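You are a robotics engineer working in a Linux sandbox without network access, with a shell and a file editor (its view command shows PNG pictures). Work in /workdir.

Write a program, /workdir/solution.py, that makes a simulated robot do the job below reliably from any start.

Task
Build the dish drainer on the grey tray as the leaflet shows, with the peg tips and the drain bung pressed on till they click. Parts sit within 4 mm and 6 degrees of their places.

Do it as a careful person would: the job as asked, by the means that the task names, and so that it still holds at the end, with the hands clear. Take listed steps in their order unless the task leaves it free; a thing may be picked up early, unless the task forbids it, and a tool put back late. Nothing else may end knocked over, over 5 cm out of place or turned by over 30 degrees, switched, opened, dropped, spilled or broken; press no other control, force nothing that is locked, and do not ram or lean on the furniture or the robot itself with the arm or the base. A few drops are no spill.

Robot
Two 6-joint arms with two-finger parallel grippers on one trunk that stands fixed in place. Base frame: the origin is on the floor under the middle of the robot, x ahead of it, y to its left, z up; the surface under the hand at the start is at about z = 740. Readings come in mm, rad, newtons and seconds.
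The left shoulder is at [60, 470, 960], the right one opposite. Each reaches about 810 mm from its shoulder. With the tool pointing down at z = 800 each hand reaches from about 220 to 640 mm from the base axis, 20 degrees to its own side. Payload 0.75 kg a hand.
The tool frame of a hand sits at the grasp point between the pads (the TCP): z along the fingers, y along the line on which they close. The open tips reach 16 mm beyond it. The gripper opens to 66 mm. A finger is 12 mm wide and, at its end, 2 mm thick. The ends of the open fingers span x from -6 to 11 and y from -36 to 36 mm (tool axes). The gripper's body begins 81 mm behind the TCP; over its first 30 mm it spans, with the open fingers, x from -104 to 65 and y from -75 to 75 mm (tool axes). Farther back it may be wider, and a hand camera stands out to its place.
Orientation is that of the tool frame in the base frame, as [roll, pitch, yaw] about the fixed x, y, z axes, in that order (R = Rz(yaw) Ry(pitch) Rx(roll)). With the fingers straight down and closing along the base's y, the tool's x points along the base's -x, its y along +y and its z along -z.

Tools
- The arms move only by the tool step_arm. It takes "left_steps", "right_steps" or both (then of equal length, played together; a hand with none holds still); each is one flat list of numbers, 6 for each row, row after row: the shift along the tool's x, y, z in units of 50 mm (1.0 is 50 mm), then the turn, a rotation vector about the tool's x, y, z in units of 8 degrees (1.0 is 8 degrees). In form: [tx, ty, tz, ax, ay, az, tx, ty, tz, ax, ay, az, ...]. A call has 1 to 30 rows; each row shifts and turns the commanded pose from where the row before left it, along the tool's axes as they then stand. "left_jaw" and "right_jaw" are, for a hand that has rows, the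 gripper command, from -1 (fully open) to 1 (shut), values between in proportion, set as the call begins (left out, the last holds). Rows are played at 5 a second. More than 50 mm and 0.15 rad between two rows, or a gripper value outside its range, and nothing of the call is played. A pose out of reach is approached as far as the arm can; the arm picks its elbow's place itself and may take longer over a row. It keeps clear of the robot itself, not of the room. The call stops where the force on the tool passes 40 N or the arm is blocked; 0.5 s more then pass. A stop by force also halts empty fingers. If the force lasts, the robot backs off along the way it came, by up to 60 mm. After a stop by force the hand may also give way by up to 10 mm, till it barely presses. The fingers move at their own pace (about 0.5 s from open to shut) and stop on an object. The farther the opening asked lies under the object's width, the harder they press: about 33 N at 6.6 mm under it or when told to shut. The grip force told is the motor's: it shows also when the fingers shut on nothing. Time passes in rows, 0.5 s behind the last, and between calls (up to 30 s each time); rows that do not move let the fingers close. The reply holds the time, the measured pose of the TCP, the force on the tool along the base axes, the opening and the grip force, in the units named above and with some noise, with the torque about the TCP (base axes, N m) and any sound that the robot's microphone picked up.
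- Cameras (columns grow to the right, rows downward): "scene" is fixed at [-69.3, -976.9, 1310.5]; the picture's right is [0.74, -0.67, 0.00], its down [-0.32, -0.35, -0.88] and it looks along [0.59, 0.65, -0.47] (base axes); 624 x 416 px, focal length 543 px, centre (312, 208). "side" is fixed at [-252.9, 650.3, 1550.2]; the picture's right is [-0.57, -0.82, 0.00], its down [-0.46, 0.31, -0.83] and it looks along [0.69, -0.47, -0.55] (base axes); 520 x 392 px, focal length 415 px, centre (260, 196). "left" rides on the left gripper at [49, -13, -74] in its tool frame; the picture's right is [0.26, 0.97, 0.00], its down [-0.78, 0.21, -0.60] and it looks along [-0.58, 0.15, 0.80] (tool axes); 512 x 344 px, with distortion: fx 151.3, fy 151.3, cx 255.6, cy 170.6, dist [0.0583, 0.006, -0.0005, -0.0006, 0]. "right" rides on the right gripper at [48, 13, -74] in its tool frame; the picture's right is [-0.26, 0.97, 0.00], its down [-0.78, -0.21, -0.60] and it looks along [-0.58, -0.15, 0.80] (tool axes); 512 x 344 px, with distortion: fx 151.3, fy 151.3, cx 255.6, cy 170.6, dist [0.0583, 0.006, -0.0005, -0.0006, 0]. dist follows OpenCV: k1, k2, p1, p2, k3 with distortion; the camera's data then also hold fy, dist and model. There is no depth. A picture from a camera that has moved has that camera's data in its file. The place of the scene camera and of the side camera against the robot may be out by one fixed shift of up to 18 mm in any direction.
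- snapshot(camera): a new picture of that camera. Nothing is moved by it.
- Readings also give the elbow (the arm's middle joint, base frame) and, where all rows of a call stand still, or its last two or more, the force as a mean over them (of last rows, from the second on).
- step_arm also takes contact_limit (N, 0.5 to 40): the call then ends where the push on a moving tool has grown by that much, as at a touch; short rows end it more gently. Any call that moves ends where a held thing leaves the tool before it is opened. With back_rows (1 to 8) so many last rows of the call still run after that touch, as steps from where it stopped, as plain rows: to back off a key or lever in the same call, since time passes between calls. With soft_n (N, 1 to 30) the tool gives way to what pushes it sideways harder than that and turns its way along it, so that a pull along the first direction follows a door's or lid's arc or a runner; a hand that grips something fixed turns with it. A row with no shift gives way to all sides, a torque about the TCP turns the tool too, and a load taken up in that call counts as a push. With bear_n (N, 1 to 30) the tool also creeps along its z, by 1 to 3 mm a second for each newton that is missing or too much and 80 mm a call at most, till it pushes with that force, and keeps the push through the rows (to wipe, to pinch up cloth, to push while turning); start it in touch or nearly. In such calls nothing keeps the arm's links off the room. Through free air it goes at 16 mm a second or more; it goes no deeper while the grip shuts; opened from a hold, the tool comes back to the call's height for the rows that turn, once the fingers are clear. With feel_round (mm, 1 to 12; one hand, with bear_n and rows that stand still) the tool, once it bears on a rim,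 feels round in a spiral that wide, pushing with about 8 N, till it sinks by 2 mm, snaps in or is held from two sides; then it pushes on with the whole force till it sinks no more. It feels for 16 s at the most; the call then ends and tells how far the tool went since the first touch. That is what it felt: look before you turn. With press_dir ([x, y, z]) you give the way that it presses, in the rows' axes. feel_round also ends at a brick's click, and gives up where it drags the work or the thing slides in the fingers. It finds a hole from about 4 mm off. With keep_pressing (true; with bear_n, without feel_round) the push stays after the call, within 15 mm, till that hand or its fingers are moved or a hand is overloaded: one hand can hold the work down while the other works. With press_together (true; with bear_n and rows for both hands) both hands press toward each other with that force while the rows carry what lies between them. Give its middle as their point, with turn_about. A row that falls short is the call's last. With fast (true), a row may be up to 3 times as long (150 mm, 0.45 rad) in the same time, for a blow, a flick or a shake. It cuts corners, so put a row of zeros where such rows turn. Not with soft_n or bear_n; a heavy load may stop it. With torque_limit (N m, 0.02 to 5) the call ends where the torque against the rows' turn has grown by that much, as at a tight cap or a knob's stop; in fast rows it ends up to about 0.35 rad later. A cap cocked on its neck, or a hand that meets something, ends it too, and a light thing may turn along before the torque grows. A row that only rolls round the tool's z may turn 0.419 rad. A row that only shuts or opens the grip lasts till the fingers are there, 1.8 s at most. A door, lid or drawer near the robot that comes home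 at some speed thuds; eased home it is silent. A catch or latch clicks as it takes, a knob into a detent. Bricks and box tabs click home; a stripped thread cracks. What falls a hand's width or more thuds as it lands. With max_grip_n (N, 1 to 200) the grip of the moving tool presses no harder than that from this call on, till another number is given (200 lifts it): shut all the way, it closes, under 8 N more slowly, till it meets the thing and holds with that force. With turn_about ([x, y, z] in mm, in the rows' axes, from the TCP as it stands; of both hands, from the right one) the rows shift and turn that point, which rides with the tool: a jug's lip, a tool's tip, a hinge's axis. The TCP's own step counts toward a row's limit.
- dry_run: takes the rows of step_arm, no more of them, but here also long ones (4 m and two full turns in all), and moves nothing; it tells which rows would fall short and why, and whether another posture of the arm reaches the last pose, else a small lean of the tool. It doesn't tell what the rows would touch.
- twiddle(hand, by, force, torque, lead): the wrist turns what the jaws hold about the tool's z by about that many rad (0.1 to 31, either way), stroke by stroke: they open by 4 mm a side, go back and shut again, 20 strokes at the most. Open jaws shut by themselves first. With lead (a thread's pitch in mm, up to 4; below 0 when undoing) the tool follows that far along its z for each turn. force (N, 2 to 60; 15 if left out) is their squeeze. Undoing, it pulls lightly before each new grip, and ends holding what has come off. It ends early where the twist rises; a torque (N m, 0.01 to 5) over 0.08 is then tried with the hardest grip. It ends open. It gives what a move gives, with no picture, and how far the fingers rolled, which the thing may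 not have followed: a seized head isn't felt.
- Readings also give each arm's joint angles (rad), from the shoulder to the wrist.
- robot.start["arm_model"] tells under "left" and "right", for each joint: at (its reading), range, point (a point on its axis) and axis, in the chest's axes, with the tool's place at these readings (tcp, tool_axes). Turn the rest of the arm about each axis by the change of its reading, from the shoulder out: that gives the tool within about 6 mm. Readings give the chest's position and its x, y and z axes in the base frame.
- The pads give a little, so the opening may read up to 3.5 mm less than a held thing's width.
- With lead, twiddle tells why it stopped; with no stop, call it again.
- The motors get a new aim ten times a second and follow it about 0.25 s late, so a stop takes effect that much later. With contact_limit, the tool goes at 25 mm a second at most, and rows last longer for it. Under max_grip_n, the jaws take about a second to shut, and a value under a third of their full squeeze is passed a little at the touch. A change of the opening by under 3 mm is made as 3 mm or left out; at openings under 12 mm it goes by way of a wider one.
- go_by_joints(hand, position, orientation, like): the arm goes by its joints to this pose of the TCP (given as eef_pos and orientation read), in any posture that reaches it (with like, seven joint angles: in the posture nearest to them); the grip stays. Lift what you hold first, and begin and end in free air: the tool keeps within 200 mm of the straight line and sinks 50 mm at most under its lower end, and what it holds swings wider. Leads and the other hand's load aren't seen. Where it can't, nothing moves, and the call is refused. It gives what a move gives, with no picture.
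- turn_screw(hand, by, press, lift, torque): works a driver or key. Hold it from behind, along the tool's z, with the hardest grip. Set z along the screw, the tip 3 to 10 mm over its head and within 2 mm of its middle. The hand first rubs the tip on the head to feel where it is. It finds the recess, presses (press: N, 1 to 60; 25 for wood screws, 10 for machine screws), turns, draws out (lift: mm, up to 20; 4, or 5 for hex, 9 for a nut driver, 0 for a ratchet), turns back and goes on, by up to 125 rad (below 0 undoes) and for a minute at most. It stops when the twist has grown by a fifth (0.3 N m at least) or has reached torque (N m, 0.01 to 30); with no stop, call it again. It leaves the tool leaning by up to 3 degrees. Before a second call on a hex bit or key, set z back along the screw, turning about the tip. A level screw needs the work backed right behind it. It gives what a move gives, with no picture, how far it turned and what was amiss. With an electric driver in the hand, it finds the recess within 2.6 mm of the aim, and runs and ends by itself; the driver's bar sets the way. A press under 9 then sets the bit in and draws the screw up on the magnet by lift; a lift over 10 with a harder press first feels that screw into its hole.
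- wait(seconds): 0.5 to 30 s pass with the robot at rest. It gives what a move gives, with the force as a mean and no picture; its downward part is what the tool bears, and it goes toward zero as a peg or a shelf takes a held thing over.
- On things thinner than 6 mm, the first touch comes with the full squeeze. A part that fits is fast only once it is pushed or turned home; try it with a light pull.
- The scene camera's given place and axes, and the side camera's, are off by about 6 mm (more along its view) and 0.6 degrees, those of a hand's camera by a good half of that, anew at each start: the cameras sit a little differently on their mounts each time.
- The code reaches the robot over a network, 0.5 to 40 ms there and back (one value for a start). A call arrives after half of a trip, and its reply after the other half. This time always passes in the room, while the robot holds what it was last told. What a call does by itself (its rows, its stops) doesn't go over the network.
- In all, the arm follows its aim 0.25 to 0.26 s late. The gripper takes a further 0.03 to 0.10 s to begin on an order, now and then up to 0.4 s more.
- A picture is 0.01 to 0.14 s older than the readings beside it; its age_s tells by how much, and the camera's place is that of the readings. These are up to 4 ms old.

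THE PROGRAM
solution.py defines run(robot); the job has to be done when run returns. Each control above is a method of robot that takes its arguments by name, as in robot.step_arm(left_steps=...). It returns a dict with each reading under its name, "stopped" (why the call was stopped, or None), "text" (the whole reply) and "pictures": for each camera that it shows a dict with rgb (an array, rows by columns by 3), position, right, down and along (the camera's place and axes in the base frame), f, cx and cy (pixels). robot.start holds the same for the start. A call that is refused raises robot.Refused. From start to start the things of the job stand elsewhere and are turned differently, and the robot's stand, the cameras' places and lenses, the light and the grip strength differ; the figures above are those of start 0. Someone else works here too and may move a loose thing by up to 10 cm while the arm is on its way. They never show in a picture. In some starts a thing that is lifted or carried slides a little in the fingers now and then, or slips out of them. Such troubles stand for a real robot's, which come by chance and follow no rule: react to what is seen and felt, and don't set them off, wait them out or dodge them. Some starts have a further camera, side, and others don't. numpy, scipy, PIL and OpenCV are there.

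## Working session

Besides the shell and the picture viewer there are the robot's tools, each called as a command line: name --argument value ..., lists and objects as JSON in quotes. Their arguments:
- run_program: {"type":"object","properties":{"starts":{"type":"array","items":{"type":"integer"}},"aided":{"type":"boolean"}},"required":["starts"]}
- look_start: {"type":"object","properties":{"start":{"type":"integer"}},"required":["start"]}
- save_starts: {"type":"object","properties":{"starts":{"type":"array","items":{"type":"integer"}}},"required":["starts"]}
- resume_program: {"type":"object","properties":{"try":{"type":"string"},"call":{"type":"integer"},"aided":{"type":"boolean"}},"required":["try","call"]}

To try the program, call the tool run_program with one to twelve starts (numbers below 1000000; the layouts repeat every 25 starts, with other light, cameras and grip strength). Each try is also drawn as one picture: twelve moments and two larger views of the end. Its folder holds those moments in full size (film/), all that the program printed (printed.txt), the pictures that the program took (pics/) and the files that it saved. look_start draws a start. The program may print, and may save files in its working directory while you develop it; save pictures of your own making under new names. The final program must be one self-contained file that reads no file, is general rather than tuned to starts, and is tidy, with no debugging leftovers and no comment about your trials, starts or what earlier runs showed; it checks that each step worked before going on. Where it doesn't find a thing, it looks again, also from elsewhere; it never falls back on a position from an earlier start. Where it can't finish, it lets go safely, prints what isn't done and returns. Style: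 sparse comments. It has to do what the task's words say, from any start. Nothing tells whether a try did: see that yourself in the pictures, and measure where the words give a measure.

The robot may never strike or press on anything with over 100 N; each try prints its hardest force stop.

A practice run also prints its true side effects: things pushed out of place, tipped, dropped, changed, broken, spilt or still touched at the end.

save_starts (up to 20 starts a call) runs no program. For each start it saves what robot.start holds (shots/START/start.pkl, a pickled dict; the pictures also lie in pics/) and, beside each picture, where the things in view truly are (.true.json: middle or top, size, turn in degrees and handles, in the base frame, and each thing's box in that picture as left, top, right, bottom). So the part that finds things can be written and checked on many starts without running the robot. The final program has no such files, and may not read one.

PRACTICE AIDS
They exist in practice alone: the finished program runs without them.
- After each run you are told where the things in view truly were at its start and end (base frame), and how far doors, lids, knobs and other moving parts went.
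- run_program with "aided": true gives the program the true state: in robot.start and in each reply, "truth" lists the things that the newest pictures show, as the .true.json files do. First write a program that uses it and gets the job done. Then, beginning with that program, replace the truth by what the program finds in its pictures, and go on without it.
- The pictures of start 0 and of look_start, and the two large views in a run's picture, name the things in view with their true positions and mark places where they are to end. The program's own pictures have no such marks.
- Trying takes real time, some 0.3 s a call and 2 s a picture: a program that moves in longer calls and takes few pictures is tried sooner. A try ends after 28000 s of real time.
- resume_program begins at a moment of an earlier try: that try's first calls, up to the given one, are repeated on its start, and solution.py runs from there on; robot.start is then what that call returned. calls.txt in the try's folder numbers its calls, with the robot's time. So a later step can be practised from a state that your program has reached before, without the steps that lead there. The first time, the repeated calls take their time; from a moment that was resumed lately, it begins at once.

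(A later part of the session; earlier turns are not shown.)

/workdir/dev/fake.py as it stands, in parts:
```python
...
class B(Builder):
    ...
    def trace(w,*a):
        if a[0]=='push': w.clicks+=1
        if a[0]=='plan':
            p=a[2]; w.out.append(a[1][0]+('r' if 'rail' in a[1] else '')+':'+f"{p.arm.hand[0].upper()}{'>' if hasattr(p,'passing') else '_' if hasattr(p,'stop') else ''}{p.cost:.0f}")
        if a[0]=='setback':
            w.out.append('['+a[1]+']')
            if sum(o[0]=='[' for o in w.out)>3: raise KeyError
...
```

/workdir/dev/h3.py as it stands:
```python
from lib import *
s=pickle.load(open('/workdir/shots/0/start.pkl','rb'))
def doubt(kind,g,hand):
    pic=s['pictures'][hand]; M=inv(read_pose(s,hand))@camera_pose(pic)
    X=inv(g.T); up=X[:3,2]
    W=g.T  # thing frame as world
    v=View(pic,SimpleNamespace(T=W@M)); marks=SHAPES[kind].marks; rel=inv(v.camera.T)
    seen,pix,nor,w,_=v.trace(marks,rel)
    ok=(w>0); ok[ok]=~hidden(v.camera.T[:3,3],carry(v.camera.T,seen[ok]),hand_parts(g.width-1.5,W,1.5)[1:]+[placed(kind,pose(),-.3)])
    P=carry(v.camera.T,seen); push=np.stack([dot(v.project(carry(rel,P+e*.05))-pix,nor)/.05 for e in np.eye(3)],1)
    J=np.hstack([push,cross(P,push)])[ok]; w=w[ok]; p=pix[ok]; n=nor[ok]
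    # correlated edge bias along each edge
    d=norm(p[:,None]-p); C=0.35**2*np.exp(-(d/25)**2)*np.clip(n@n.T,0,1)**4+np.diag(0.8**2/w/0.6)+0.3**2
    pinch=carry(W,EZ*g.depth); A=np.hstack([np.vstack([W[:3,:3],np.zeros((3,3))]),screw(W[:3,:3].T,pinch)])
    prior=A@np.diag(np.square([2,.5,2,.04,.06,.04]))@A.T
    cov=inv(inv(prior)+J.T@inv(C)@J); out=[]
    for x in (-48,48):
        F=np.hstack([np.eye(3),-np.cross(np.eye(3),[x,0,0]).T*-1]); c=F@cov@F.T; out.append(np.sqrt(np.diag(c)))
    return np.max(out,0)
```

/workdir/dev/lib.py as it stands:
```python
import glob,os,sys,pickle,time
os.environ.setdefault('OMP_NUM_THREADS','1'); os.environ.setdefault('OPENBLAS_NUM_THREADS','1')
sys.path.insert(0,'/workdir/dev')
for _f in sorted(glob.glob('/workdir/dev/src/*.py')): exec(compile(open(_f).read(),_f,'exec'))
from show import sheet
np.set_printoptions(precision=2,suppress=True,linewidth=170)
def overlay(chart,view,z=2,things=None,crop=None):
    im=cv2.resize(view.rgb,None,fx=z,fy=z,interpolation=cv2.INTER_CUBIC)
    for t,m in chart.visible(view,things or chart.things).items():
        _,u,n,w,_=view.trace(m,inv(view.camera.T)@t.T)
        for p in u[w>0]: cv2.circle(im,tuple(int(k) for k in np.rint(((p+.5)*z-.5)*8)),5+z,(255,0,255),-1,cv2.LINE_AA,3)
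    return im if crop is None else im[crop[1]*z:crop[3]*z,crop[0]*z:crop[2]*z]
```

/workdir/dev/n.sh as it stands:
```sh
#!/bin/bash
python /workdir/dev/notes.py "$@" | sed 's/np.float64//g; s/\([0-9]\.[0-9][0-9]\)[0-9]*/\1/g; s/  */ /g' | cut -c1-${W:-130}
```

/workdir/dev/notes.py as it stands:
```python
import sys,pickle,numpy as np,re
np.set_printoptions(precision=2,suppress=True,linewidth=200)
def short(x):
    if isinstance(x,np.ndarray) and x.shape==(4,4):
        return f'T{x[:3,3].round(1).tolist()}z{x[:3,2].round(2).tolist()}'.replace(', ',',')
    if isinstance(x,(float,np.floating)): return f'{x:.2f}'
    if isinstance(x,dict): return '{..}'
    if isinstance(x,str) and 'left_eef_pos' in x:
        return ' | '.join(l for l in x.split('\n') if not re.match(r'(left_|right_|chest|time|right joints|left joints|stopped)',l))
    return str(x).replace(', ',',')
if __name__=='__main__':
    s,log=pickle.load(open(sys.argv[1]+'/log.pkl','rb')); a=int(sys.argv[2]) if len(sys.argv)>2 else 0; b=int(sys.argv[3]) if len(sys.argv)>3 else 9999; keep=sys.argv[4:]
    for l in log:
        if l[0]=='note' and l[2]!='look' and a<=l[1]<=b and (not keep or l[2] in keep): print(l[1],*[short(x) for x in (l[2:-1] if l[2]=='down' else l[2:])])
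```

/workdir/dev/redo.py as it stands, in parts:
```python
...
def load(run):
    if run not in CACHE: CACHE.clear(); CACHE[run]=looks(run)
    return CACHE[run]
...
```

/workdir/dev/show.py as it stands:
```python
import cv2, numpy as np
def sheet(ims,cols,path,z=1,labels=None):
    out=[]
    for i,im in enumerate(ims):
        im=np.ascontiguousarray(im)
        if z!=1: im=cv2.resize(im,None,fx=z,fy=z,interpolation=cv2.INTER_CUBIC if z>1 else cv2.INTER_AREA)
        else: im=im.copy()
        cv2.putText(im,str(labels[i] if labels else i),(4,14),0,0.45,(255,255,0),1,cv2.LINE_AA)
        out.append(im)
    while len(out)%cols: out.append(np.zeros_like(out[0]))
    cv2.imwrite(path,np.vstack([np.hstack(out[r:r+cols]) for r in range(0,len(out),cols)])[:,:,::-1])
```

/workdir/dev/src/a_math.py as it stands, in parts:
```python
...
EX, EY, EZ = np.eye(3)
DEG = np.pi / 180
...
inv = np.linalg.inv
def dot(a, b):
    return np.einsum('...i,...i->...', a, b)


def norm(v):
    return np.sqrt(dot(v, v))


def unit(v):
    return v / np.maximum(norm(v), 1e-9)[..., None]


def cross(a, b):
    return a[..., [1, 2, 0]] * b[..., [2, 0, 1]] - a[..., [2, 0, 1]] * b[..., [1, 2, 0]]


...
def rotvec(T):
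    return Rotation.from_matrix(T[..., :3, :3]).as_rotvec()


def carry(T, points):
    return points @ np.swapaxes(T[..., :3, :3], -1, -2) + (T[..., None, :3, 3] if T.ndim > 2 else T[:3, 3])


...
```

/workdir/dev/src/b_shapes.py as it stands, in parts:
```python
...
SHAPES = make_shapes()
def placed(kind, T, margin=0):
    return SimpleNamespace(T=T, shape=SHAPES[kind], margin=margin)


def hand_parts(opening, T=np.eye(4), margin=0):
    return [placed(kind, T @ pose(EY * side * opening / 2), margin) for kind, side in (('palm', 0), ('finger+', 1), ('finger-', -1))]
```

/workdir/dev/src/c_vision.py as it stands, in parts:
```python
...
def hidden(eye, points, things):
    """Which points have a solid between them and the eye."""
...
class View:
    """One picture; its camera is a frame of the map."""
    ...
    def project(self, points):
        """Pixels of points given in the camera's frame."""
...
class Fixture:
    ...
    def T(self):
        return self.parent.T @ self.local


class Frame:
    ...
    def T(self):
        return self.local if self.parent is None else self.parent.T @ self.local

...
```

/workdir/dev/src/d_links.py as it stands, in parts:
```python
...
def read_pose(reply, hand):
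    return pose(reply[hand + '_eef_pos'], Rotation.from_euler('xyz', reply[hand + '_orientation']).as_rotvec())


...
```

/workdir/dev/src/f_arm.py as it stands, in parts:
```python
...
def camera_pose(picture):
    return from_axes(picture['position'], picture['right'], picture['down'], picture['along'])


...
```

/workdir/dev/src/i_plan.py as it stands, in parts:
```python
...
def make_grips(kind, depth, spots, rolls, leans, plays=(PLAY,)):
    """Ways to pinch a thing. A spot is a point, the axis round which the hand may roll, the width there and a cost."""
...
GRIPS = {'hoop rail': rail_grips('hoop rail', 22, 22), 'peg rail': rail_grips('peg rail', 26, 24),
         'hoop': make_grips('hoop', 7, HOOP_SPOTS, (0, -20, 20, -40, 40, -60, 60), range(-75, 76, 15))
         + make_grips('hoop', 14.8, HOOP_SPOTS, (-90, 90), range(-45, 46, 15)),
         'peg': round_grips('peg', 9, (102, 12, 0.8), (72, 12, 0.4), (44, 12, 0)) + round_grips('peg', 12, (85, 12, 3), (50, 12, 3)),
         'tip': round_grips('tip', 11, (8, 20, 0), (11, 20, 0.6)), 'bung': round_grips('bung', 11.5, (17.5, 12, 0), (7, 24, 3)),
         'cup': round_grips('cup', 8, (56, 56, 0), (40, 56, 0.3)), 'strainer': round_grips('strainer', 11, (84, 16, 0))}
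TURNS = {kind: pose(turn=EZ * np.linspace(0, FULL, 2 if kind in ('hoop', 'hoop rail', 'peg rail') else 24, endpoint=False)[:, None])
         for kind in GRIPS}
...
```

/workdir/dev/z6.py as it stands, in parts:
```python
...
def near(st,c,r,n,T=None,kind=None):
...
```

```bash
cd /workdir/dev; cat > h6.py <<'E'
from h3 import *
def blind2(kind,g,hand,px=1.6):
    pic=s['pictures'][hand]; M=inv(read_pose(s,hand))@camera_pose(pic)
    back=inv(g.T@M); view=View(pic,SimpleNamespace(T=g.T@M)); marks=SHAPES[kind].marks
    seen,pixels,normals,weight,_=view.trace(marks,back)
    weight*=~hidden(0*EZ,seen,hand_parts(g.width,inv(M),1.5)[1:]+[placed(kind,back,-.3)])
    push=np.stack([dot(view.project(seen+e*.05)-pixels,normals)/.05 for e in np.eye(3)],1)@M[:3,:3].T
    rows=np.hstack([push,cross(carry(M,seen)-EZ*g.depth,push)])
    rows-=weight@rows/(weight.sum()+3)
    cov=inv(np.diag(np.array([2,.5,2,.04,.06,.04])**-2.)+rows.T*weight@rows/px**2)
    feet=carry(inv(g.T),marks[marks[:,2]<1,:3])-EZ*g.depth; out=[]
    for f in feet[::4]:
        F=np.hstack([np.eye(3),cross(np.eye(3),f).T]); F=g.T[:2,:3]@F; out.append(np.trace(F@cov@F.T))
    return np.sqrt(max(out))
if __name__=='__main__':
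  for x in (0,18):
    print('spot',x,'leans',list(range(-45,61,15)))
    for roll in (-60,-40,-20,0,20,40,60):
      o=[]
      for lean in range(-45,61,15):
        g=make_grips('hoop',7,[((x,0,88),EX,6,0)],[roll],[lean])
        o.append(f"{norm(doubt('hoop',g[0],'right')[:2]):.1f}/{blind2('hoop',g[0],'right'):.1f}" if g else '   -   ')
      print(f'{roll:4d}',*o)
  for kind in ('peg','tip','bung','cup','strainer'):
    print(kind); t0=time.time()
    for g in GRIPS[kind]:
        if g.T[2,2]<-0.2 and g.opening-g.width>7: print(f"  z{carry(g.T,EZ*g.depth)[2]:.0f} d{g.depth} lean{np.degrees(np.arctan2(-g.T[0,2],-g.T[2,2])):.0f} {g.blind/8:.1f}/{blind2(kind,g,'right'):.1f}",end=';')
    print(time.time()-t0)
E
python h6.py
```

```text
spot 0 leans [-45, -30, -15, 0, 15, 30, 45, 60]
 -60 1.0/1.2 1.3/1.7 1.7/2.2 1.6/2.3 2.2/2.5 2.4/2.8 2.7/3.1 0.7/1.1
 -40 1.1/1.4 1.4/1.8 1.3/1.7 0.6/0.8 1.7/2.0 1.9/2.3 2.2/2.6 2.4/2.8
 -20 1.2/1.5 1.4/1.8 0.9/1.2 0.9/1.2 1.5/1.9 1.8/2.2 2.0/2.4 2.2/2.7
   0 1.2/1.5 1.3/1.7 0.7/0.9 1.3/1.7 1.5/1.9 1.7/2.2 1.9/2.3 4.0/4.5
  20 1.2/1.5 2.8/3.5 0.7/1.0 1.4/1.9 1.6/2.1 1.8/2.3 2.0/2.4 4.0/2.9
  40 1.3/1.9 0.5/0.6 0.7/0.9 1.6/2.0 1.8/2.2 2.0/2.5 2.2/2.6 2.4/2.8
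  60 1.0/1.4 0.5/0.6 0.9/1.3 2.0/2.3 2.1/2.5 2.2/2.7 2.5/2.9 2.6/3.1
spot 18 leans [-45, -30, -15, 0, 15, 30, 45, 60]
 -60 0.8/1.1 1.3/1.7 1.9/2.5 1.9/2.5 0.7/1.2 2.0/2.4 2.3/2.7    -   
 -40 0.9/1.2 1.3/1.8 1.7/2.3 0.7/0.8 0.7/0.9 1.6/2.0 1.9/2.4 2.2/2.6
 -20 0.9/1.2 1.3/1.7 1.6/2.1 0.5/0.6 1.2/1.5 1.5/1.8 1.7/2.1 2.0/2.3
   0 1.0/1.2 1.3/1.6 1.4/1.9 0.7/1.0 1.1/1.4 1.3/1.7 1.6/2.0 3.0/3.4
  20 0.9/1.2 3.7/4.5 0.7/1.0 0.8/1.0 1.1/1.5 1.4/1.7 1.7/2.0 3.0/3.3
  40 1.1/1.7 1.0/1.4 0.4/0.5 0.7/0.9 1.3/1.7 1.6/2.0 1.9/2.3 2.1/2.4
  60 0.7/1.0 0.9/1.2 0.4/0.5 0.6/0.9 1.5/1.8 1.8/2.2 2.1/2.5    -   
peg
  z102 d9 lean-75 1.0/5.2;  z102 d9 lean-60 1.0/5.2;  z102 d9 lean-45 0.5/0.6;  z102 d9 lean-30 0.0/0.9;  z102 d9 lean-15 0.0/1.1;  z102 d9 lean-0 0.0/1.3;  z102 d9 lean15 0.0/1.6;  z102 d9 lean30 0.0/4.2;  z102 d9 lean45 0.0/4.5;  z102 d9 lean60 0.0/5.0;  z102 d9 lean75 0.0/5.1;  z72 d9 lean-75 0.9/3.6;  z72 d9 lean-60 0.2/1.7;  z72 d9 lean-45 0.0/0.9;  z72 d9 lean-30 0.0/0.8;  z72 d9 lean-15 0.0/1.0;  z72 d9 lean-0 0.0/1.1;  z72 d9 lean15 0.0/1.2;  z72 d9 lean30 0.0/1.6;  z72 d9 lean45 0.0/2.0;  z72 d9 lean60 0.0/2.3;  z72 d9 lean75 0.0/2.4;  z44 d9 lean-75 0.0/2.9;  z44 d9 lean-60 0.0/2.6;  z44 d9 lean-45 0.0/2.1;  z44 d9 lean-30 0.0/1.3;  z44 d9 lean-15 0.0/0.8;  z44 d9 lean-0 0.0/0.9;  z44 d9 lean15 0.2/1.0;  z44 d9 lean30 0.3/0.9;  z44 d9 lean45 0.0/1.2;  z44 d9 lean60 0.0/2.0;  z44 d9 lean75 0.0/2.2;  z85 d12 lean-75 1.0/4.3;  z85 d12 lean-60 0.9/4.4;  z85 d12 lean-45 0.0/0.8;  z85 d12 lean-30 0.0/0.8;  z85 d12 lean-15 0.0/1.1;  z85 d12 lean-0 0.0/1.2;  z85 d12 lean15 0.0/1.4;  z85 d12 lean30 0.0/2.5;  z85 d12 lean45 0.0/2.9;  z85 d12 lean60 0.0/3.3;  z85 d12 lean75 0.0/3.4;  z50 d12 lean-75 0.0/3.0;  z50 d12 lean-60 0.0/2.7;  z50 d12 lean-45 0.0/1.9;  z50 d12 lean-30 0.0/1.0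;  z50 d12 lean-15 0.0/0.8;  z50 d12 lean-0 0.0/1.0;  z50 d12 lean15 0.1/1.0;  z50 d12 lean30 0.2/1.0;  z50 d12 lean45 0.0/1.4;  z50 d12 lean60 0.0/1.6;  z50 d12 lean75 0.0/2.6;0.10450243949890137
tip
  z8 d11 lean-75 0.2/1.4;  z8 d11 lean-60 0.2/1.7;  z8 d11 lean-45 0.2/1.5;  z8 d11 lean-30 0.2/1.5;  z8 d11 lean-15 0.2/1.3;  z8 d11 lean-0 0.2/1.1;  z8 d11 lean15 0.2/0.8;  z8 d11 lean30 0.2/0.9;  z8 d11 lean45 0.2/0.9;  z8 d11 lean60 0.3/1.1;  z8 d11 lean75 0.3/1.3;  z11 d11 lean-75 0.2/1.4;  z11 d11 lean-60 0.2/1.7;  z11 d11 lean-45 0.2/1.5;  z11 d11 lean-30 0.2/1.5;  z11 d11 lean-15 0.2/1.3;  z11 d11 lean-0 0.2/1.1;  z11 d11 lean15 0.2/0.9;  z11 d11 lean30 0.3/0.9;  z11 d11 lean45 0.3/0.9;  z11 d11 lean60 0.3/1.1;  z11 d11 lean75 0.3/1.3;0.04750251770019531
bung
  z18 d11.5 lean-0 0.4/1.1;  z18 d11.5 lean15 0.5/0.9;  z7 d11.5 lean-75 0.2/1.4;  z7 d11.5 lean-60 0.1/1.8;  z7 d11.5 lean-45 0.1/1.4;  z7 d11.5 lean-30 0.1/1.3;  z7 d11.5 lean-15 0.1/1.2;  z7 d11.5 lean-0 0.2/1.0;  z7 d11.5 lean15 0.2/0.8;  z7 d11.5 lean30 0.2/0.8;  z7 d11.5 lean45 0.2/0.8;  z7 d11.5 lean60 0.2/1.0;  z7 d11.5 lean75 0.2/1.2;0.028855323791503906
cup
  z56 d8 lean-75 0.2/1.3;  z56 d8 lean-60 0.2/1.2;  z56 d8 lean-45 0.0/1.2;  z56 d8 lean-30 0.0/1.2;  z56 d8 lean-15 0.0/1.2;  z56 d8 lean-0 0.0/1.2;  z56 d8 lean15 0.0/2.3;  z56 d8 lean30 0.0/3.1;  z56 d8 lean45 0.0/2.3;  z56 d8 lean60 0.0/1.3;  z56 d8 lean75 0.0/1.2;  z40 d8 lean-75 0.0/1.5;  z40 d8 lean-60 0.0/1.3;  z40 d8 lean-45 0.0/1.3;  z40 d8 lean-30 0.0/1.2;  z40 d8 lean-15 0.0/1.2;  z40 d8 lean-0 0.0/1.2;  z40 d8 lean15 0.0/1.7;  z40 d8 lean30 0.0/2.2;  z40 d8 lean45 0.0/1.7;  z40 d8 lean60 0.0/1.2;  z40 d8 lean75 0.0/1.2;0.04843544960021973
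strainer
  z84 d11 lean-75 1.0/1.1;  z84 d11 lean-60 0.7/1.1;  z84 d11 lean-45 0.3/1.0;  z84 d11 lean-30 0.0/1.1;  z84 d11 lean-15 0.0/1.1;  z84 d11 lean-0 0.0/1.1;  z84 d11 lean15 0.2/1.2;  z84 d11 lean30 0.4/1.3;  z84 d11 lean45 0.5/1.5;  z84 d11 lean60 0.4/1.3;  z84 d11 lean75 0.3/1.3;0.025216341018676758
```

```bash
cd /workdir/dev; cat > h7.py <<'E'
import sys; sys.path.insert(0,'/workdir/dev')
from lib import *
from collections import defaultdict
S=defaultdict(list)
for run in sys.argv[1:]:
    if not os.path.exists(run+'/log.pkl'): continue
    s,log=pickle.load(open(run+'/log.pkl','rb')); cur=None; st=None
    for l in log:
        if l[0]!='note': continue
        if l[2]=='look': st=l[4]; hand=l[3]
        if l[2]=='plan': cur=l[3] if 'passing' not in l[4] and 'stop' not in l[4] else None; near=[]; g=l[4]['grip']; arm=l[4]['arm']
        if l[2]=='near' and cur:
            a=st['arms'][arm]; 
            if a['held'] is None: continue
            T=st['things'][a['held']][1]; d=unit((T[:3,3]-a['camera'][:3,3])[:2]); near.append((np.array(l[3])@d, np.array(l[3])@[-d[1],d[0]]))
        if l[2] in('released','setback') and cur:
            S[cur].append(len(near)*(1 if l[2]=='released' else -1))
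            if len(near)>1 and l[2]=='released' and cur!='peg': print(run[-11:],l[1],cur,len(near),np.round(near[-1],1),np.round(l[4],1))
            cur=None
for k,v in S.items(): print(k,v)
E
python h7.py ../runs/010* ../runs/011* ../runs/012*
```

```text
010_start12 153 peg rail 10 [-1.6 -1.1] [ 0.1 -1.3 -1. ]
010_start18 100 peg rail 4 [0.1 1. ] [ 0.1 -0.7 -1.3]
010_start18 539 bung 2 [0. 0.] [-0.1  0.2  2.3]
010_start18 607 bung 2 [0. 0.] [-0.3 -0.7 -0.9]
/010_start8 444 tip 3 [1.  0.1] [ 1.   1.2 -0.4]
012_start51 241 peg rail 10 [-1.4  1.3] [-0.  0.  0.]
012_start51 602 hoop 4 [0.4 0.9] [ 0.1 -0.  -0. ]
012_start51 874 hoop 8 [0.1 1.9] [ 0. -0. -0.]
012_start51 1223 hoop 9 [-1.5  1.1] [-0.  0. -0.]
012_start51 1455 hoop 5 [-0.9  0.4] [-0.1  0.   0. ]
012_start51 1728 hoop 10 [-1.7 -0.8] [-0.  0. -0.]
012_start51 1917 hoop 8 [0.1 1.9] [ 0.1 -0.  -0. ]
012_start54 1713 hoop 12 [1.9 0.3] [-0.1  0.  -0. ]
012_start60 246 hoop rail 10 [-1.6 -1. ] [-0.3 -0.   0. ]
012_start62 272 hoop rail 4 [ 0.1 -1. ] [ 0.  -0.1  0. ]
012_start62 1094 hoop 12 [-1.5 -1.2] [-0.   0.1 -0. ]
012_start62 1166 hoop 2 [0. 0.] [-0.1 -0.1 -0. ]
012_start62 1214 hoop 2 [0. 0.] [-0.1 -0.  -0. ]
012_start67 646 hoop 10 [ 1.  -1.6] [0. 0. 0.]
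012_start67 827 hoop 11 [ 1.7 -0.9] [0. 0. 0.]
012_start67 899 hoop 4 [-0.9  0.3] [ 0.   0.1 -0. ]
012_start67 973 hoop 2 [0. 0.] [-0.  -0.1 -0. ]
012_start67 1272 bung 2 [0. 0.] [-0.   0.  -0.2]
012_start67 1332 cup 5 [-0.6  0.8] [-0.1  0.1 -0. ]
012_start68 324 hoop 6 [ 1.  -0.3] [-0.  -0.1  0. ]
012_start68 513 hoop 6 [ 0.9 -0.4] [0. 0. 0.]
012_start68 668 hoop 8 [-1.8 -0.5] [ 0.   0.1 -0. ]
012_start73 234 hoop 4 [-0.6  0.8] [ 0. -0. -0.]
012_start73 467 hoop 7 [-1.   1.6] [-0. -0.  0.]
012_start73 749 hoop 6 [ 0.1 -1. ] [0.1 0.  0. ]
012_start73 888 hoop 2 [0. 0.] [0.  0.1 0. ]
peg rail [0, -12, -6, 0, -12, 10, 1, 4, 1, 1, 1, 0, 0, 1, 0, 10, 1, 1, 1, 1, 1, 1]
peg [0, 0, 0, 0, 0, 0, 0, 0, 0, 0, 0, 0, 0, 0, 0, 0, 0, 0, 0, 0, 0, 0, 0, 0, 0, 1, 1, 1, 1, 2, 1, 1, 1, 1]
tip [0, 1, 1, 1, 1, 1, 3, 0, 1, 1, 1, 1, 1, 1, 1, 1]
bung [0, 2, 0, 2, 0, 0, 0, 0, 0, 1, 0, 2]
cup [1, 1, 1, 5]
strainer [-12, -3, 0, 0, 1, 1, 1]
hoop rail [0, 1, 1, 1, 1, 1, 1, 10, 0, 0, 0, 0, 0, 0, 4, 0, 0, 1, 0, 1, 1, 1, 1, 1, 1, 1, 1]
hoop [1, 1, 1, 1, 1, 1, 1, -12, -12, 4, -12, 8, -12, 9, -12, 5, -12, 10, -5, 8, 1, 1, -12, -12, -12, -12, -12, -12, 1, 1, 1, -12, -3, -12, 12, 0, 0, 1, 12, 1, 2, 2, 0, 1, 1, -12, -12, 10, 1, 11, 4, 2, 1, 1, 1, 6, -12, 6, 8, 1, 1, 1, 1, 1, -12, -12, -12, 1, 4, -12, 7, 0, 1, -12, 6, -4, 2, 0]
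```

```bash
cd /workdir; cat dev/h4.py; dev/n.sh runs/012_start51 150 245 plan near down released | head -70
```

```text
import sys; sys.path.insert(0,'/workdir/dev')
from ov import *
s,log,L=looks(glob.glob('runs/'+sys.argv[1].replace('_','_start'))[0]); a,b=int(sys.argv[2]),int(sys.argv[3])
for n,(pic,hand,st,u) in L.items():
    if a<=n<=b:
        A=st['arms'][hand]; tr=[t for t in st['things'] if t[0]=='tray'][0]; h=A['held']
        o=f"{n} {hand[0]} tool {A['T'][:3,3].round(0)} tray {tr[1][:3,3].round(1)} q{tr[2]/USUAL['tray']:.2f}/{tr[3]:.0f}"
        if h is not None:
            t=st['things'][h]; X=inv(A['T'])@t[1]; X0=globals().setdefault('X0_%d%s'%(h,hand),X); o+=f" held {carry(X,SHAPES[t[0]].middle).round(1)} rot {(rotvec(X@inv(X0))/DEG).round(1)} q{t[2]/USUAL[t[0]]:.2f}/{t[3]:.0f}"
        print(o)
150 down 14.50 [ 0.22 0.3 18.2 ] [ 0.4 -1.5 7.4]
155 near [0. 0.] [ 0.15 -0.31 18.93] 0.98
156 down 14.50 [ 0.76 0.95 18.13] [0.6 0. 6.5]
161 near [0.54 0.84] [ 0.81 0.98 19.63] 0.97
162 down 14.50 [ 0.91 1.65 18.38] [-0.2 0.6 5.7]
173 near [-0.84 0.54] [-0.96 0.21 19.3 ] 0.98
174 down 14.50 [-0.58 0.97 18.06] [0.2 0.2 5.1]
179 near [-0.54 -0.84] [-0.62 -0.67 19.6 ] 1.02
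180 down 14.50 [-0.23 0.36 17.99] [1.1 1.5 8.3]
191 near [ 0.84 -0.54] [ 0.13 0.13 19.63] 1.01
192 down 14.50 [ 0.4 -0.05 16.74] [-2.6 -2.9 6. ]
197 near [-0.61 1.8 ] [-0.77 1.4 18.75] 1.00
198 down 14.50 [-1.06 1.43 17.86] [-4.4 -4.9 5.8]
209 near [-1.86 0.37] [-2.22 0.44 19.57] 1.01
210 down 14.50 [-2.17 0.4 18.23] [-3.8 -3. 6.4]
221 near [-1.25 -1.43] [-1.19 -2.02 20.3 ] 1.04
222 down 14.50 [-1. -1.77 18.07] [-4.2 -2.9 6.7]
233 near [ 0.61 -1.8 ] [ 0.67 -1.73 19.83] 1.04
234 down 14.50 [ 0.46 -2.31 14.85] [-1.4 -2. 2.6]
235 down 11.50 [ 0.14 -2.57 10.6 ] [ 0. -0.9 1.2]
236 down 8.00 [ 0.13 -2.06 7.71] [1.1 1.3 1.2]
237 down 3.00 [ 0.02 -1.96 2.48] [ 0. -0.4 1.7]
238 down -0.50 [ 0.24 -1.62 1.28] [-1.6 -1.2 7.8]
241 released peg rail [-0.03 0.01 0.04] 1.05 117.78 False
241 plan hoop {..}
```

```bash
cd /workdir; python dev/h4.py 012_51 150 245; cat dev/ov2.py dev/h2.py
```

```text
153 r tool [ 486. -126.  798.] tray [ 474.1 -208.5  752.7] q0.82/38 held [0.3 1.2 6.5] rot [-0.  0. -0.] q1.01/117
159 r tool [ 486. -125.  797.] tray [ 474.3 -208.4  752.7] q0.90/39 held [0.3 1.2 6.5] rot [-0.1  0.1  0. ] q1.00/117
165 r tool [ 485. -125.  798.] tray [ 474.2 -208.6  752.7] q0.94/39 held [0.2 1.3 6.5] rot [-0.1  0.1  0. ] q1.00/117
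177 r tool [ 486. -127.  797.] tray [ 474.2 -208.6  752.7] q0.96/37 held [0.3 1.3 6.5] rot [-0.1  0.2  0.1] q1.05/117
183 r tool [ 488. -127.  797.] tray [ 474.2 -208.6  752.7] q1.02/37 held [0.3 1.3 6.4] rot [-0.2  0.1  0.1] q1.04/117
195 r tool [ 486. -125.  797.] tray [ 474.2 -208.5  752.8] q0.89/39 held [0.3 1.3 6.5] rot [-0.2  0.8  0.1] q1.03/116
201 r tool [ 486. -126.  799.] tray [ 474.2 -208.7  752.8] q0.88/38 held [0.3 1.3 6.5] rot [-0.2  0.9  0.1] q1.04/116
213 r tool [ 485. -128.  798.] tray [ 474.2 -208.6  752.8] q0.85/38 held [0.3 1.3 6.5] rot [-0.2  0.9  0.1] q1.07/116
225 r tool [ 487. -128.  797.] tray [ 474.2 -208.4  752.8] q0.88/38 held [0.3 1.4 6.5] rot [-0.2  1.   0.2] q1.07/116
241 r tool [ 475. -126.  820.] tray [ 473.7 -208.2  752.8] q1.00/53
243 r tool [477.  33. 943.] tray [ 473.8 -208.4  752.6] q0.84/78
245 r tool [479.  28. 878.] tray [ 474.  -208.5  752.6] q0.95/78
import sys; sys.path.insert(0,'/workdir/dev')
from ov import *
ims=[];lab=[]
for a in sys.argv[1:]:
    r,n=a.split(':'); s,log,L=looks(glob.glob('runs/'+r.replace('_','_start'))[0]); d=not n.endswith('r'); n=max(k for k in L if k<=int(n.rstrip('r')))
    ims.append(draw(*L[n][:3],z=2,crop=(70,0,440,210),dots=d)); lab.append(a)
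sheet(ims,2,'dev/v/a.png',labels=lab)
import sys; sys.path.insert(0,'/workdir/dev')
from ov import *
ims=[];lab=[]
for a in sys.argv[1:]:
    r,n=a.split(':'); s,log,L=looks('runs/'+r); n=max(k for k in L if k<=int(n)); pic,hand,st,_=L[n]
    t=st['things'][st['arms'][hand]['held']]; v=View(decode(pic),SimpleNamespace(T=st['arms'][hand]['camera']))
    u=v.project(carry(inv(v.camera.T)@t[1],SHAPES[t[0]].probes[:,:3])); c=np.clip((u.min(0)+u.max(0))/2,(60,75),(452,269)).astype(int)
    for d in (1,0): ims.append(draw(pic,hand,st,4,(c[0]-45,c[1]-75,c[0]+45,c[1]+75),d)); lab.append(f'{r[-2:]}:{n}')
sheet(ims,4,'dev/v/a.png',labels=lab)
```

```bash
cd /workdir; sed -i 's/crop=(70,0,440,210)/crop=(0,0,512,230) if os.environ.get("F") else (70,0,440,210)/' dev/ov2.py; F=1 python dev/ov2.py 012_51:153 012_51:153r 012_51:241 012_62:255; ls runs/012_start51 | head; grep -n "rail\|tray" runs/012_start51/printed.txt | head
```

```text
calls.txt
film
film.png
log.pkl
pics
printed.txt
solution.py
```

View /workdir/dev/v/a.png

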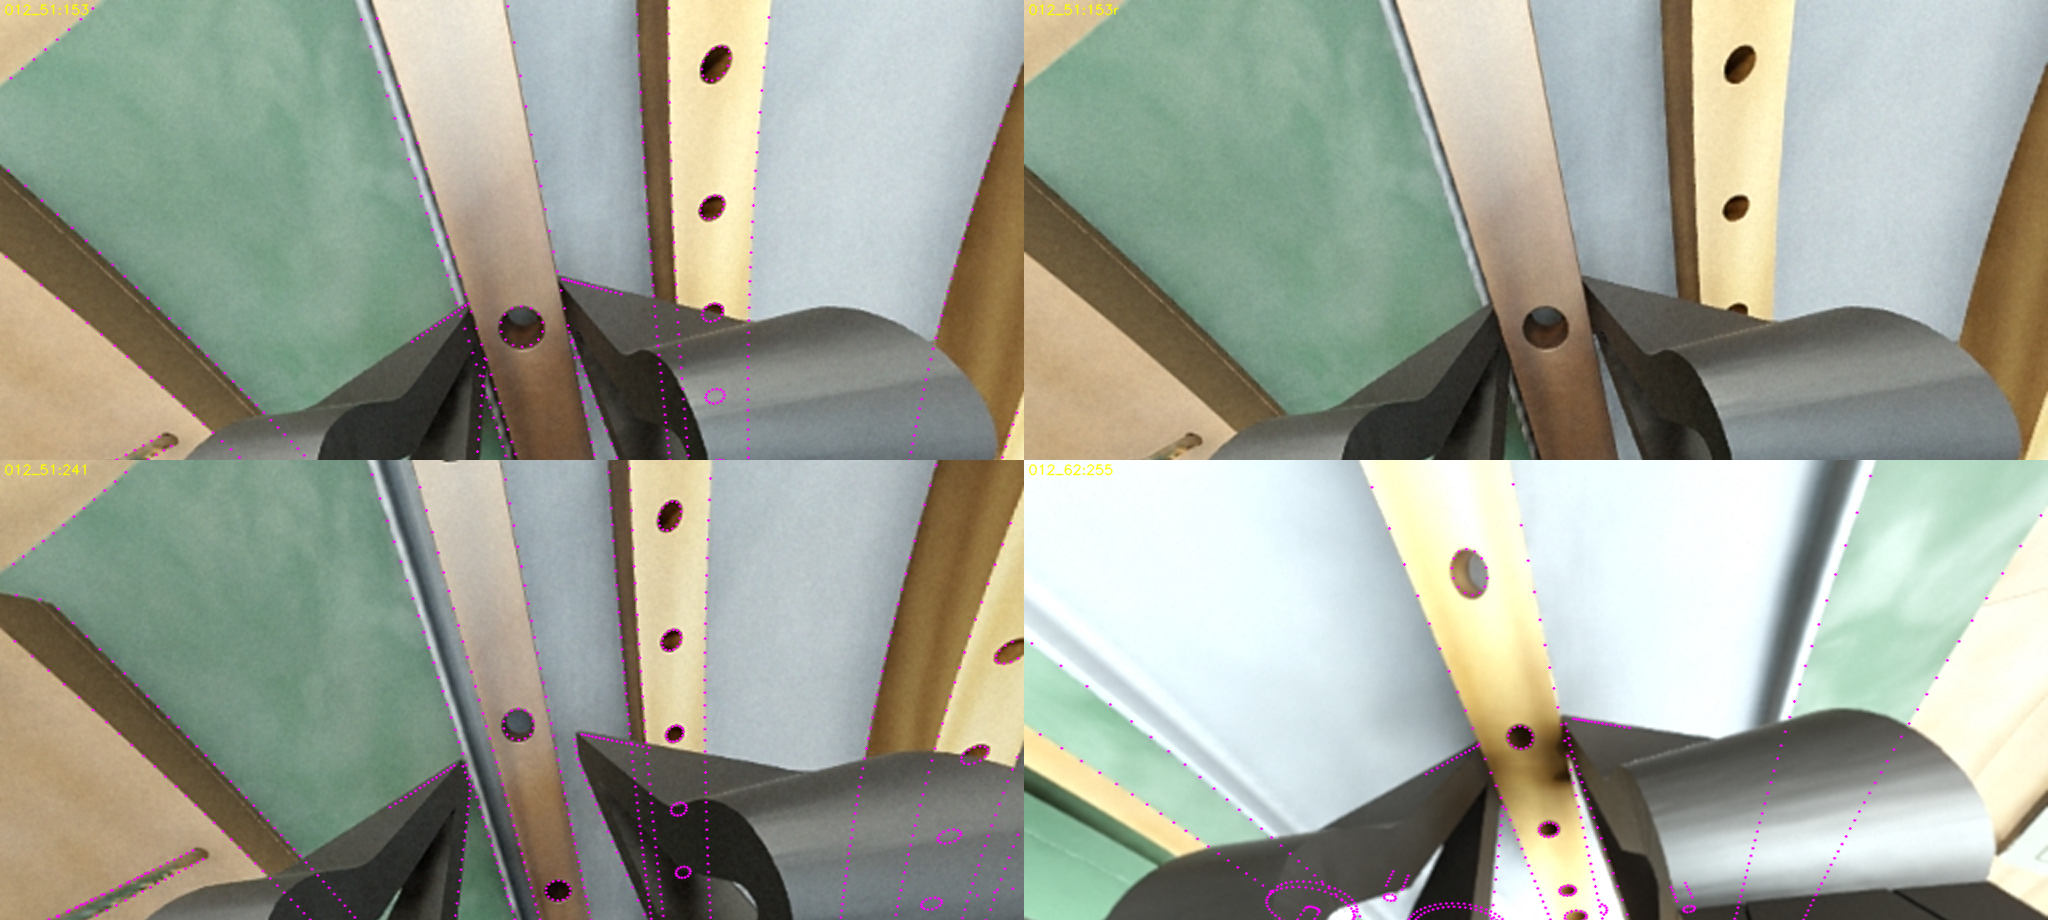

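```bash
cd /workdir/dev; cat > h8.py <<'E'
import sys; sys.path.insert(0,'/workdir/dev')
from lib import *
kinds=sys.argv[1].split(',')
for run in sys.argv[2:]:
    if not os.path.exists(run+'/log.pkl'): continue
    s,log=pickle.load(open(run+'/log.pkl','rb')); cur=None; st=None
    for l in log:
        if l[0]!='note': continue
        if l[2]=='look': st=l[4]; hand=l[3]
        if l[2]=='plan': cur=l[3] if 'passing' not in l[4] and 'stop' not in l[4] else None; n=0; g=l[4]['grip']; arm=l[4]['arm']; down=None
        if l[2]=='near' and cur:
            a=st['arms'][arm]; n+=1
            if a['held'] is None: cur=None; continue
            T=st['things'][a['held']][1]; X=inv(a['T'])@T; A=a
            F=np.array([X[:3,3]]); 
            ideal=min((inv(t@g['T']) for t in TURNS[cur]),key=lambda I:norm(rotvec(X@inv(I)))); rot=rotvec(X@inv(ideal))/DEG; mid=carry(X@inv(ideal),EZ*g['depth'])-EZ*g['depth']
            fing=[(inv(a['T'])@st['things'][(0 if arm=='left' else 2)+i][1])[1,3] for i in (0,1)]
        if l[2]=='down': down=l[4]
        if l[2] in('released','setback') and cur:
            if l[2]=='released' and any(k in cur for k in kinds) and down is not None and n:
                ex,ey=unit(A['T'][:2,0]),unit(A['T'][:2,1])
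                print(run[-11:],l[1],cur,arm[0],'n',n,'lean',round(np.degrees(np.arctan2(-g['T'][0,2],-g['T'][2,2]))),'rot',rot.round(1),'mid',mid.round(1),'fing',round(np.mean(fing),1),'end miss x,y',np.round([down[:2]@ex,down[:2]@ey,down[2]],1))
            cur=None
E
python h8.py rail ../runs/010* ../runs/011* ../runs/012*
```

```text
010_start12 153 peg rail r n 10 lean 0 rot [-0.   5.1 -0.3] mid [ 1.6 -0.3 -3.2] fing -0.1 end miss x,y [ 2.5 -1.2  0.4]
010_start17 79 peg rail r n 1 lean 0 rot [-0.6  0.3 -0. ] mid [ 0.2 -0.4 -1.3] fing -0.3 end miss x,y [-0.7  0.6  0.7]
010_start18 100 peg rail r n 4 lean 0 rot [-0.6 -0.2  0.1] mid [-1.6 -0.  -1.9] fing 0.1 end miss x,y [-1.1  1.5 -0.3]
/010_start4 99 peg rail r n 1 lean 0 rot [ 0.4  0.2 -0.3] mid [-0.1  0.8 -1.7] fing 0.3 end miss x,y [-1.   1.1  0.8]
/010_start6 69 peg rail r n 1 lean 0 rot [-1.1 -0.7 -0.4] mid [-1.  -0.2  0.7] fing 0.0 end miss x,y [0.  0.2 0.6]
/010_start8 87 peg rail r n 1 lean 15 rot [ 0.1 -0.6  0. ] mid [-2.2  0.5 -0.8] fing 0.2 end miss x,y [-0.5  0.4  0.4]
011_start28 125 hoop rail r n 1 lean 0 rot [-0.  -0.3  0.3] mid [-1.5  0.3 -1.9] fing 0.0 end miss x,y [-0.   0.3  0.5]
011_start28 153 hoop rail r n 1 lean 0 rot [0.5 0.3 0.3] mid [-2.   0.3 -0.1] fing 0.0 end miss x,y [-0.5 -0.9  0.8]
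011_start28 207 peg rail r n 1 lean -15 rot [ 0.1  0.2 -0.1] mid [1.1 0.1 0.7] fing 0.0 end miss x,y [-1.5  0.9 -1. ]
012_start51 88 hoop rail r n 1 lean 0 rot [ 0.6 -0.5  0.2] mid [-1.4  0.9 -1.6] fing 0.2 end miss x,y [0.3 0.5 1. ]
012_start51 116 hoop rail r n 1 lean 0 rot [ 0.7 -0.3  0.2] mid [-1.   0.8 -1.5] fing 0.2 end miss x,y [ 1.8 -0.1  0.6]
012_start51 241 peg rail r n 10 lean 15 rot [0.2 0.5 0.4] mid [ 0.3  1.4 -2.5] fing 0.2 end miss x,y [0.5 1.6 1.3]
012_start54 85 hoop rail r n 1 lean 0 rot [ 1.2 -0.2 -0.2] mid [-0.8 -0.4 -1.6] fing -0.1 end miss x,y [0.5 2.6 1.7]
012_start54 115 hoop rail r n 1 lean 0 rot [ 0.8 -0.2 -0.3] mid [-0.8 -0.5 -1.6] fing -0.1 end miss x,y [ 0.3 -0.5  0.8]
012_start54 145 peg rail r n 1 lean 0 rot [ 0.1  0.2 -0.1] mid [ 0.1 -0.1 -2.5] fing -0.1 end miss x,y [ 0.7 -0.7  1.2]
012_start60 246 hoop rail r n 10 lean 0 rot [-0.2  2.6 -0. ] mid [ 0.1  0.4 -0.5] fing -0.0 end miss x,y [2.3 0.5 0.5]
012_start62 272 hoop rail r n 4 lean 0 rot [ 0.3  2.3 -0.1] mid [-0.6 -1.2 -2.8] fing -0.3 end miss x,y [ 2.1 -0.7  1.1]
012_start62 795 hoop rail r n 1 lean 15 rot [-0.  -0.1 -0.2] mid [-1.  -1.2 -1.4] fing -0.3 end miss x,y [-0.1 -0.8  1.1]
012_start62 825 peg rail r n 1 lean 0 rot [-1.2  0.6 -0.1] mid [ 0.8 -0.9 -3.4] fing -0.3 end miss x,y [ 0.8 -0.5  1.6]
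012_start67 107 hoop rail r n 1 lean 0 rot [ 0.7 -2.2  0.3] mid [-0.2  0.7 -0.3] fing 0.2 end miss x,y [-0.3  0.8  0.8]
012_start67 135 hoop rail r n 1 lean 0 rot [-0.2  0.1  0.2] mid [ 0.4  0.9 -0.5] fing 0.2 end miss x,y [0.  1.2 0.8]
012_start67 167 peg rail r n 1 lean 0 rot [0.1 0.4 0.1] mid [ 0.6  1.2 -2.1] fing 0.2 end miss x,y [-0.9 -0.9  1.4]
012_start68 87 hoop rail r n 1 lean 0 rot [ 1.1 -0.4  0.4] mid [-1.1  1.1 -1.4] fing 0.2 end miss x,y [-0.   0.   0.9]
012_start68 115 hoop rail r n 1 lean 0 rot [0.4 0.1 0.7] mid [-1.3  1.2  1. ] fing 0.2 end miss x,y [1.  1.2 1.8]
012_start68 147 peg rail r n 1 lean 0 rot [0.5 0.2 0.1] mid [ 0.2  1.5 -1.9] fing 0.2 end miss x,y [-0.3  1.   2.1]
012_start71 94 hoop rail r n 1 lean 15 rot [ 0.6 -0.3  0.2] mid [-0.7 -0.4 -1.3] fing -0.1 end miss x,y [ 0.4 -1.9  0.4]
012_start71 123 hoop rail r n 1 lean 0 rot [-0.7 -0.2 -0.2] mid [-2.2 -0.3 -1.5] fing -0.1 end miss x,y [0.  0.7 0.9]
012_start71 151 peg rail r n 1 lean 15 rot [-0.5 -0.4 -0.2] mid [-0.9 -0.4 -0.7] fing -0.1 end miss x,y [ 0.5 -0.6 -0.2]
012_start73 89 hoop rail r n 1 lean 15 rot [0.8 0.1 0.2] mid [-0.4 -0.8 -1.1] fing -0.2 end miss x,y [ 1.2 -1.4  0.2]
012_start73 117 hoop rail r n 1 lean 0 rot [-0.1  0.  -0.1] mid [ 0.1 -0.8 -0.5] fing -0.2 end miss x,y [-0.4 -0.8  0.8]
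012_start73 147 peg rail r n 1 lean 0 rot [-0.7  0.3 -0.3] mid [ 0.2 -0.8 -1.7] fing -0.2 end miss x,y [ 0.2 -0.2  1. ]
```

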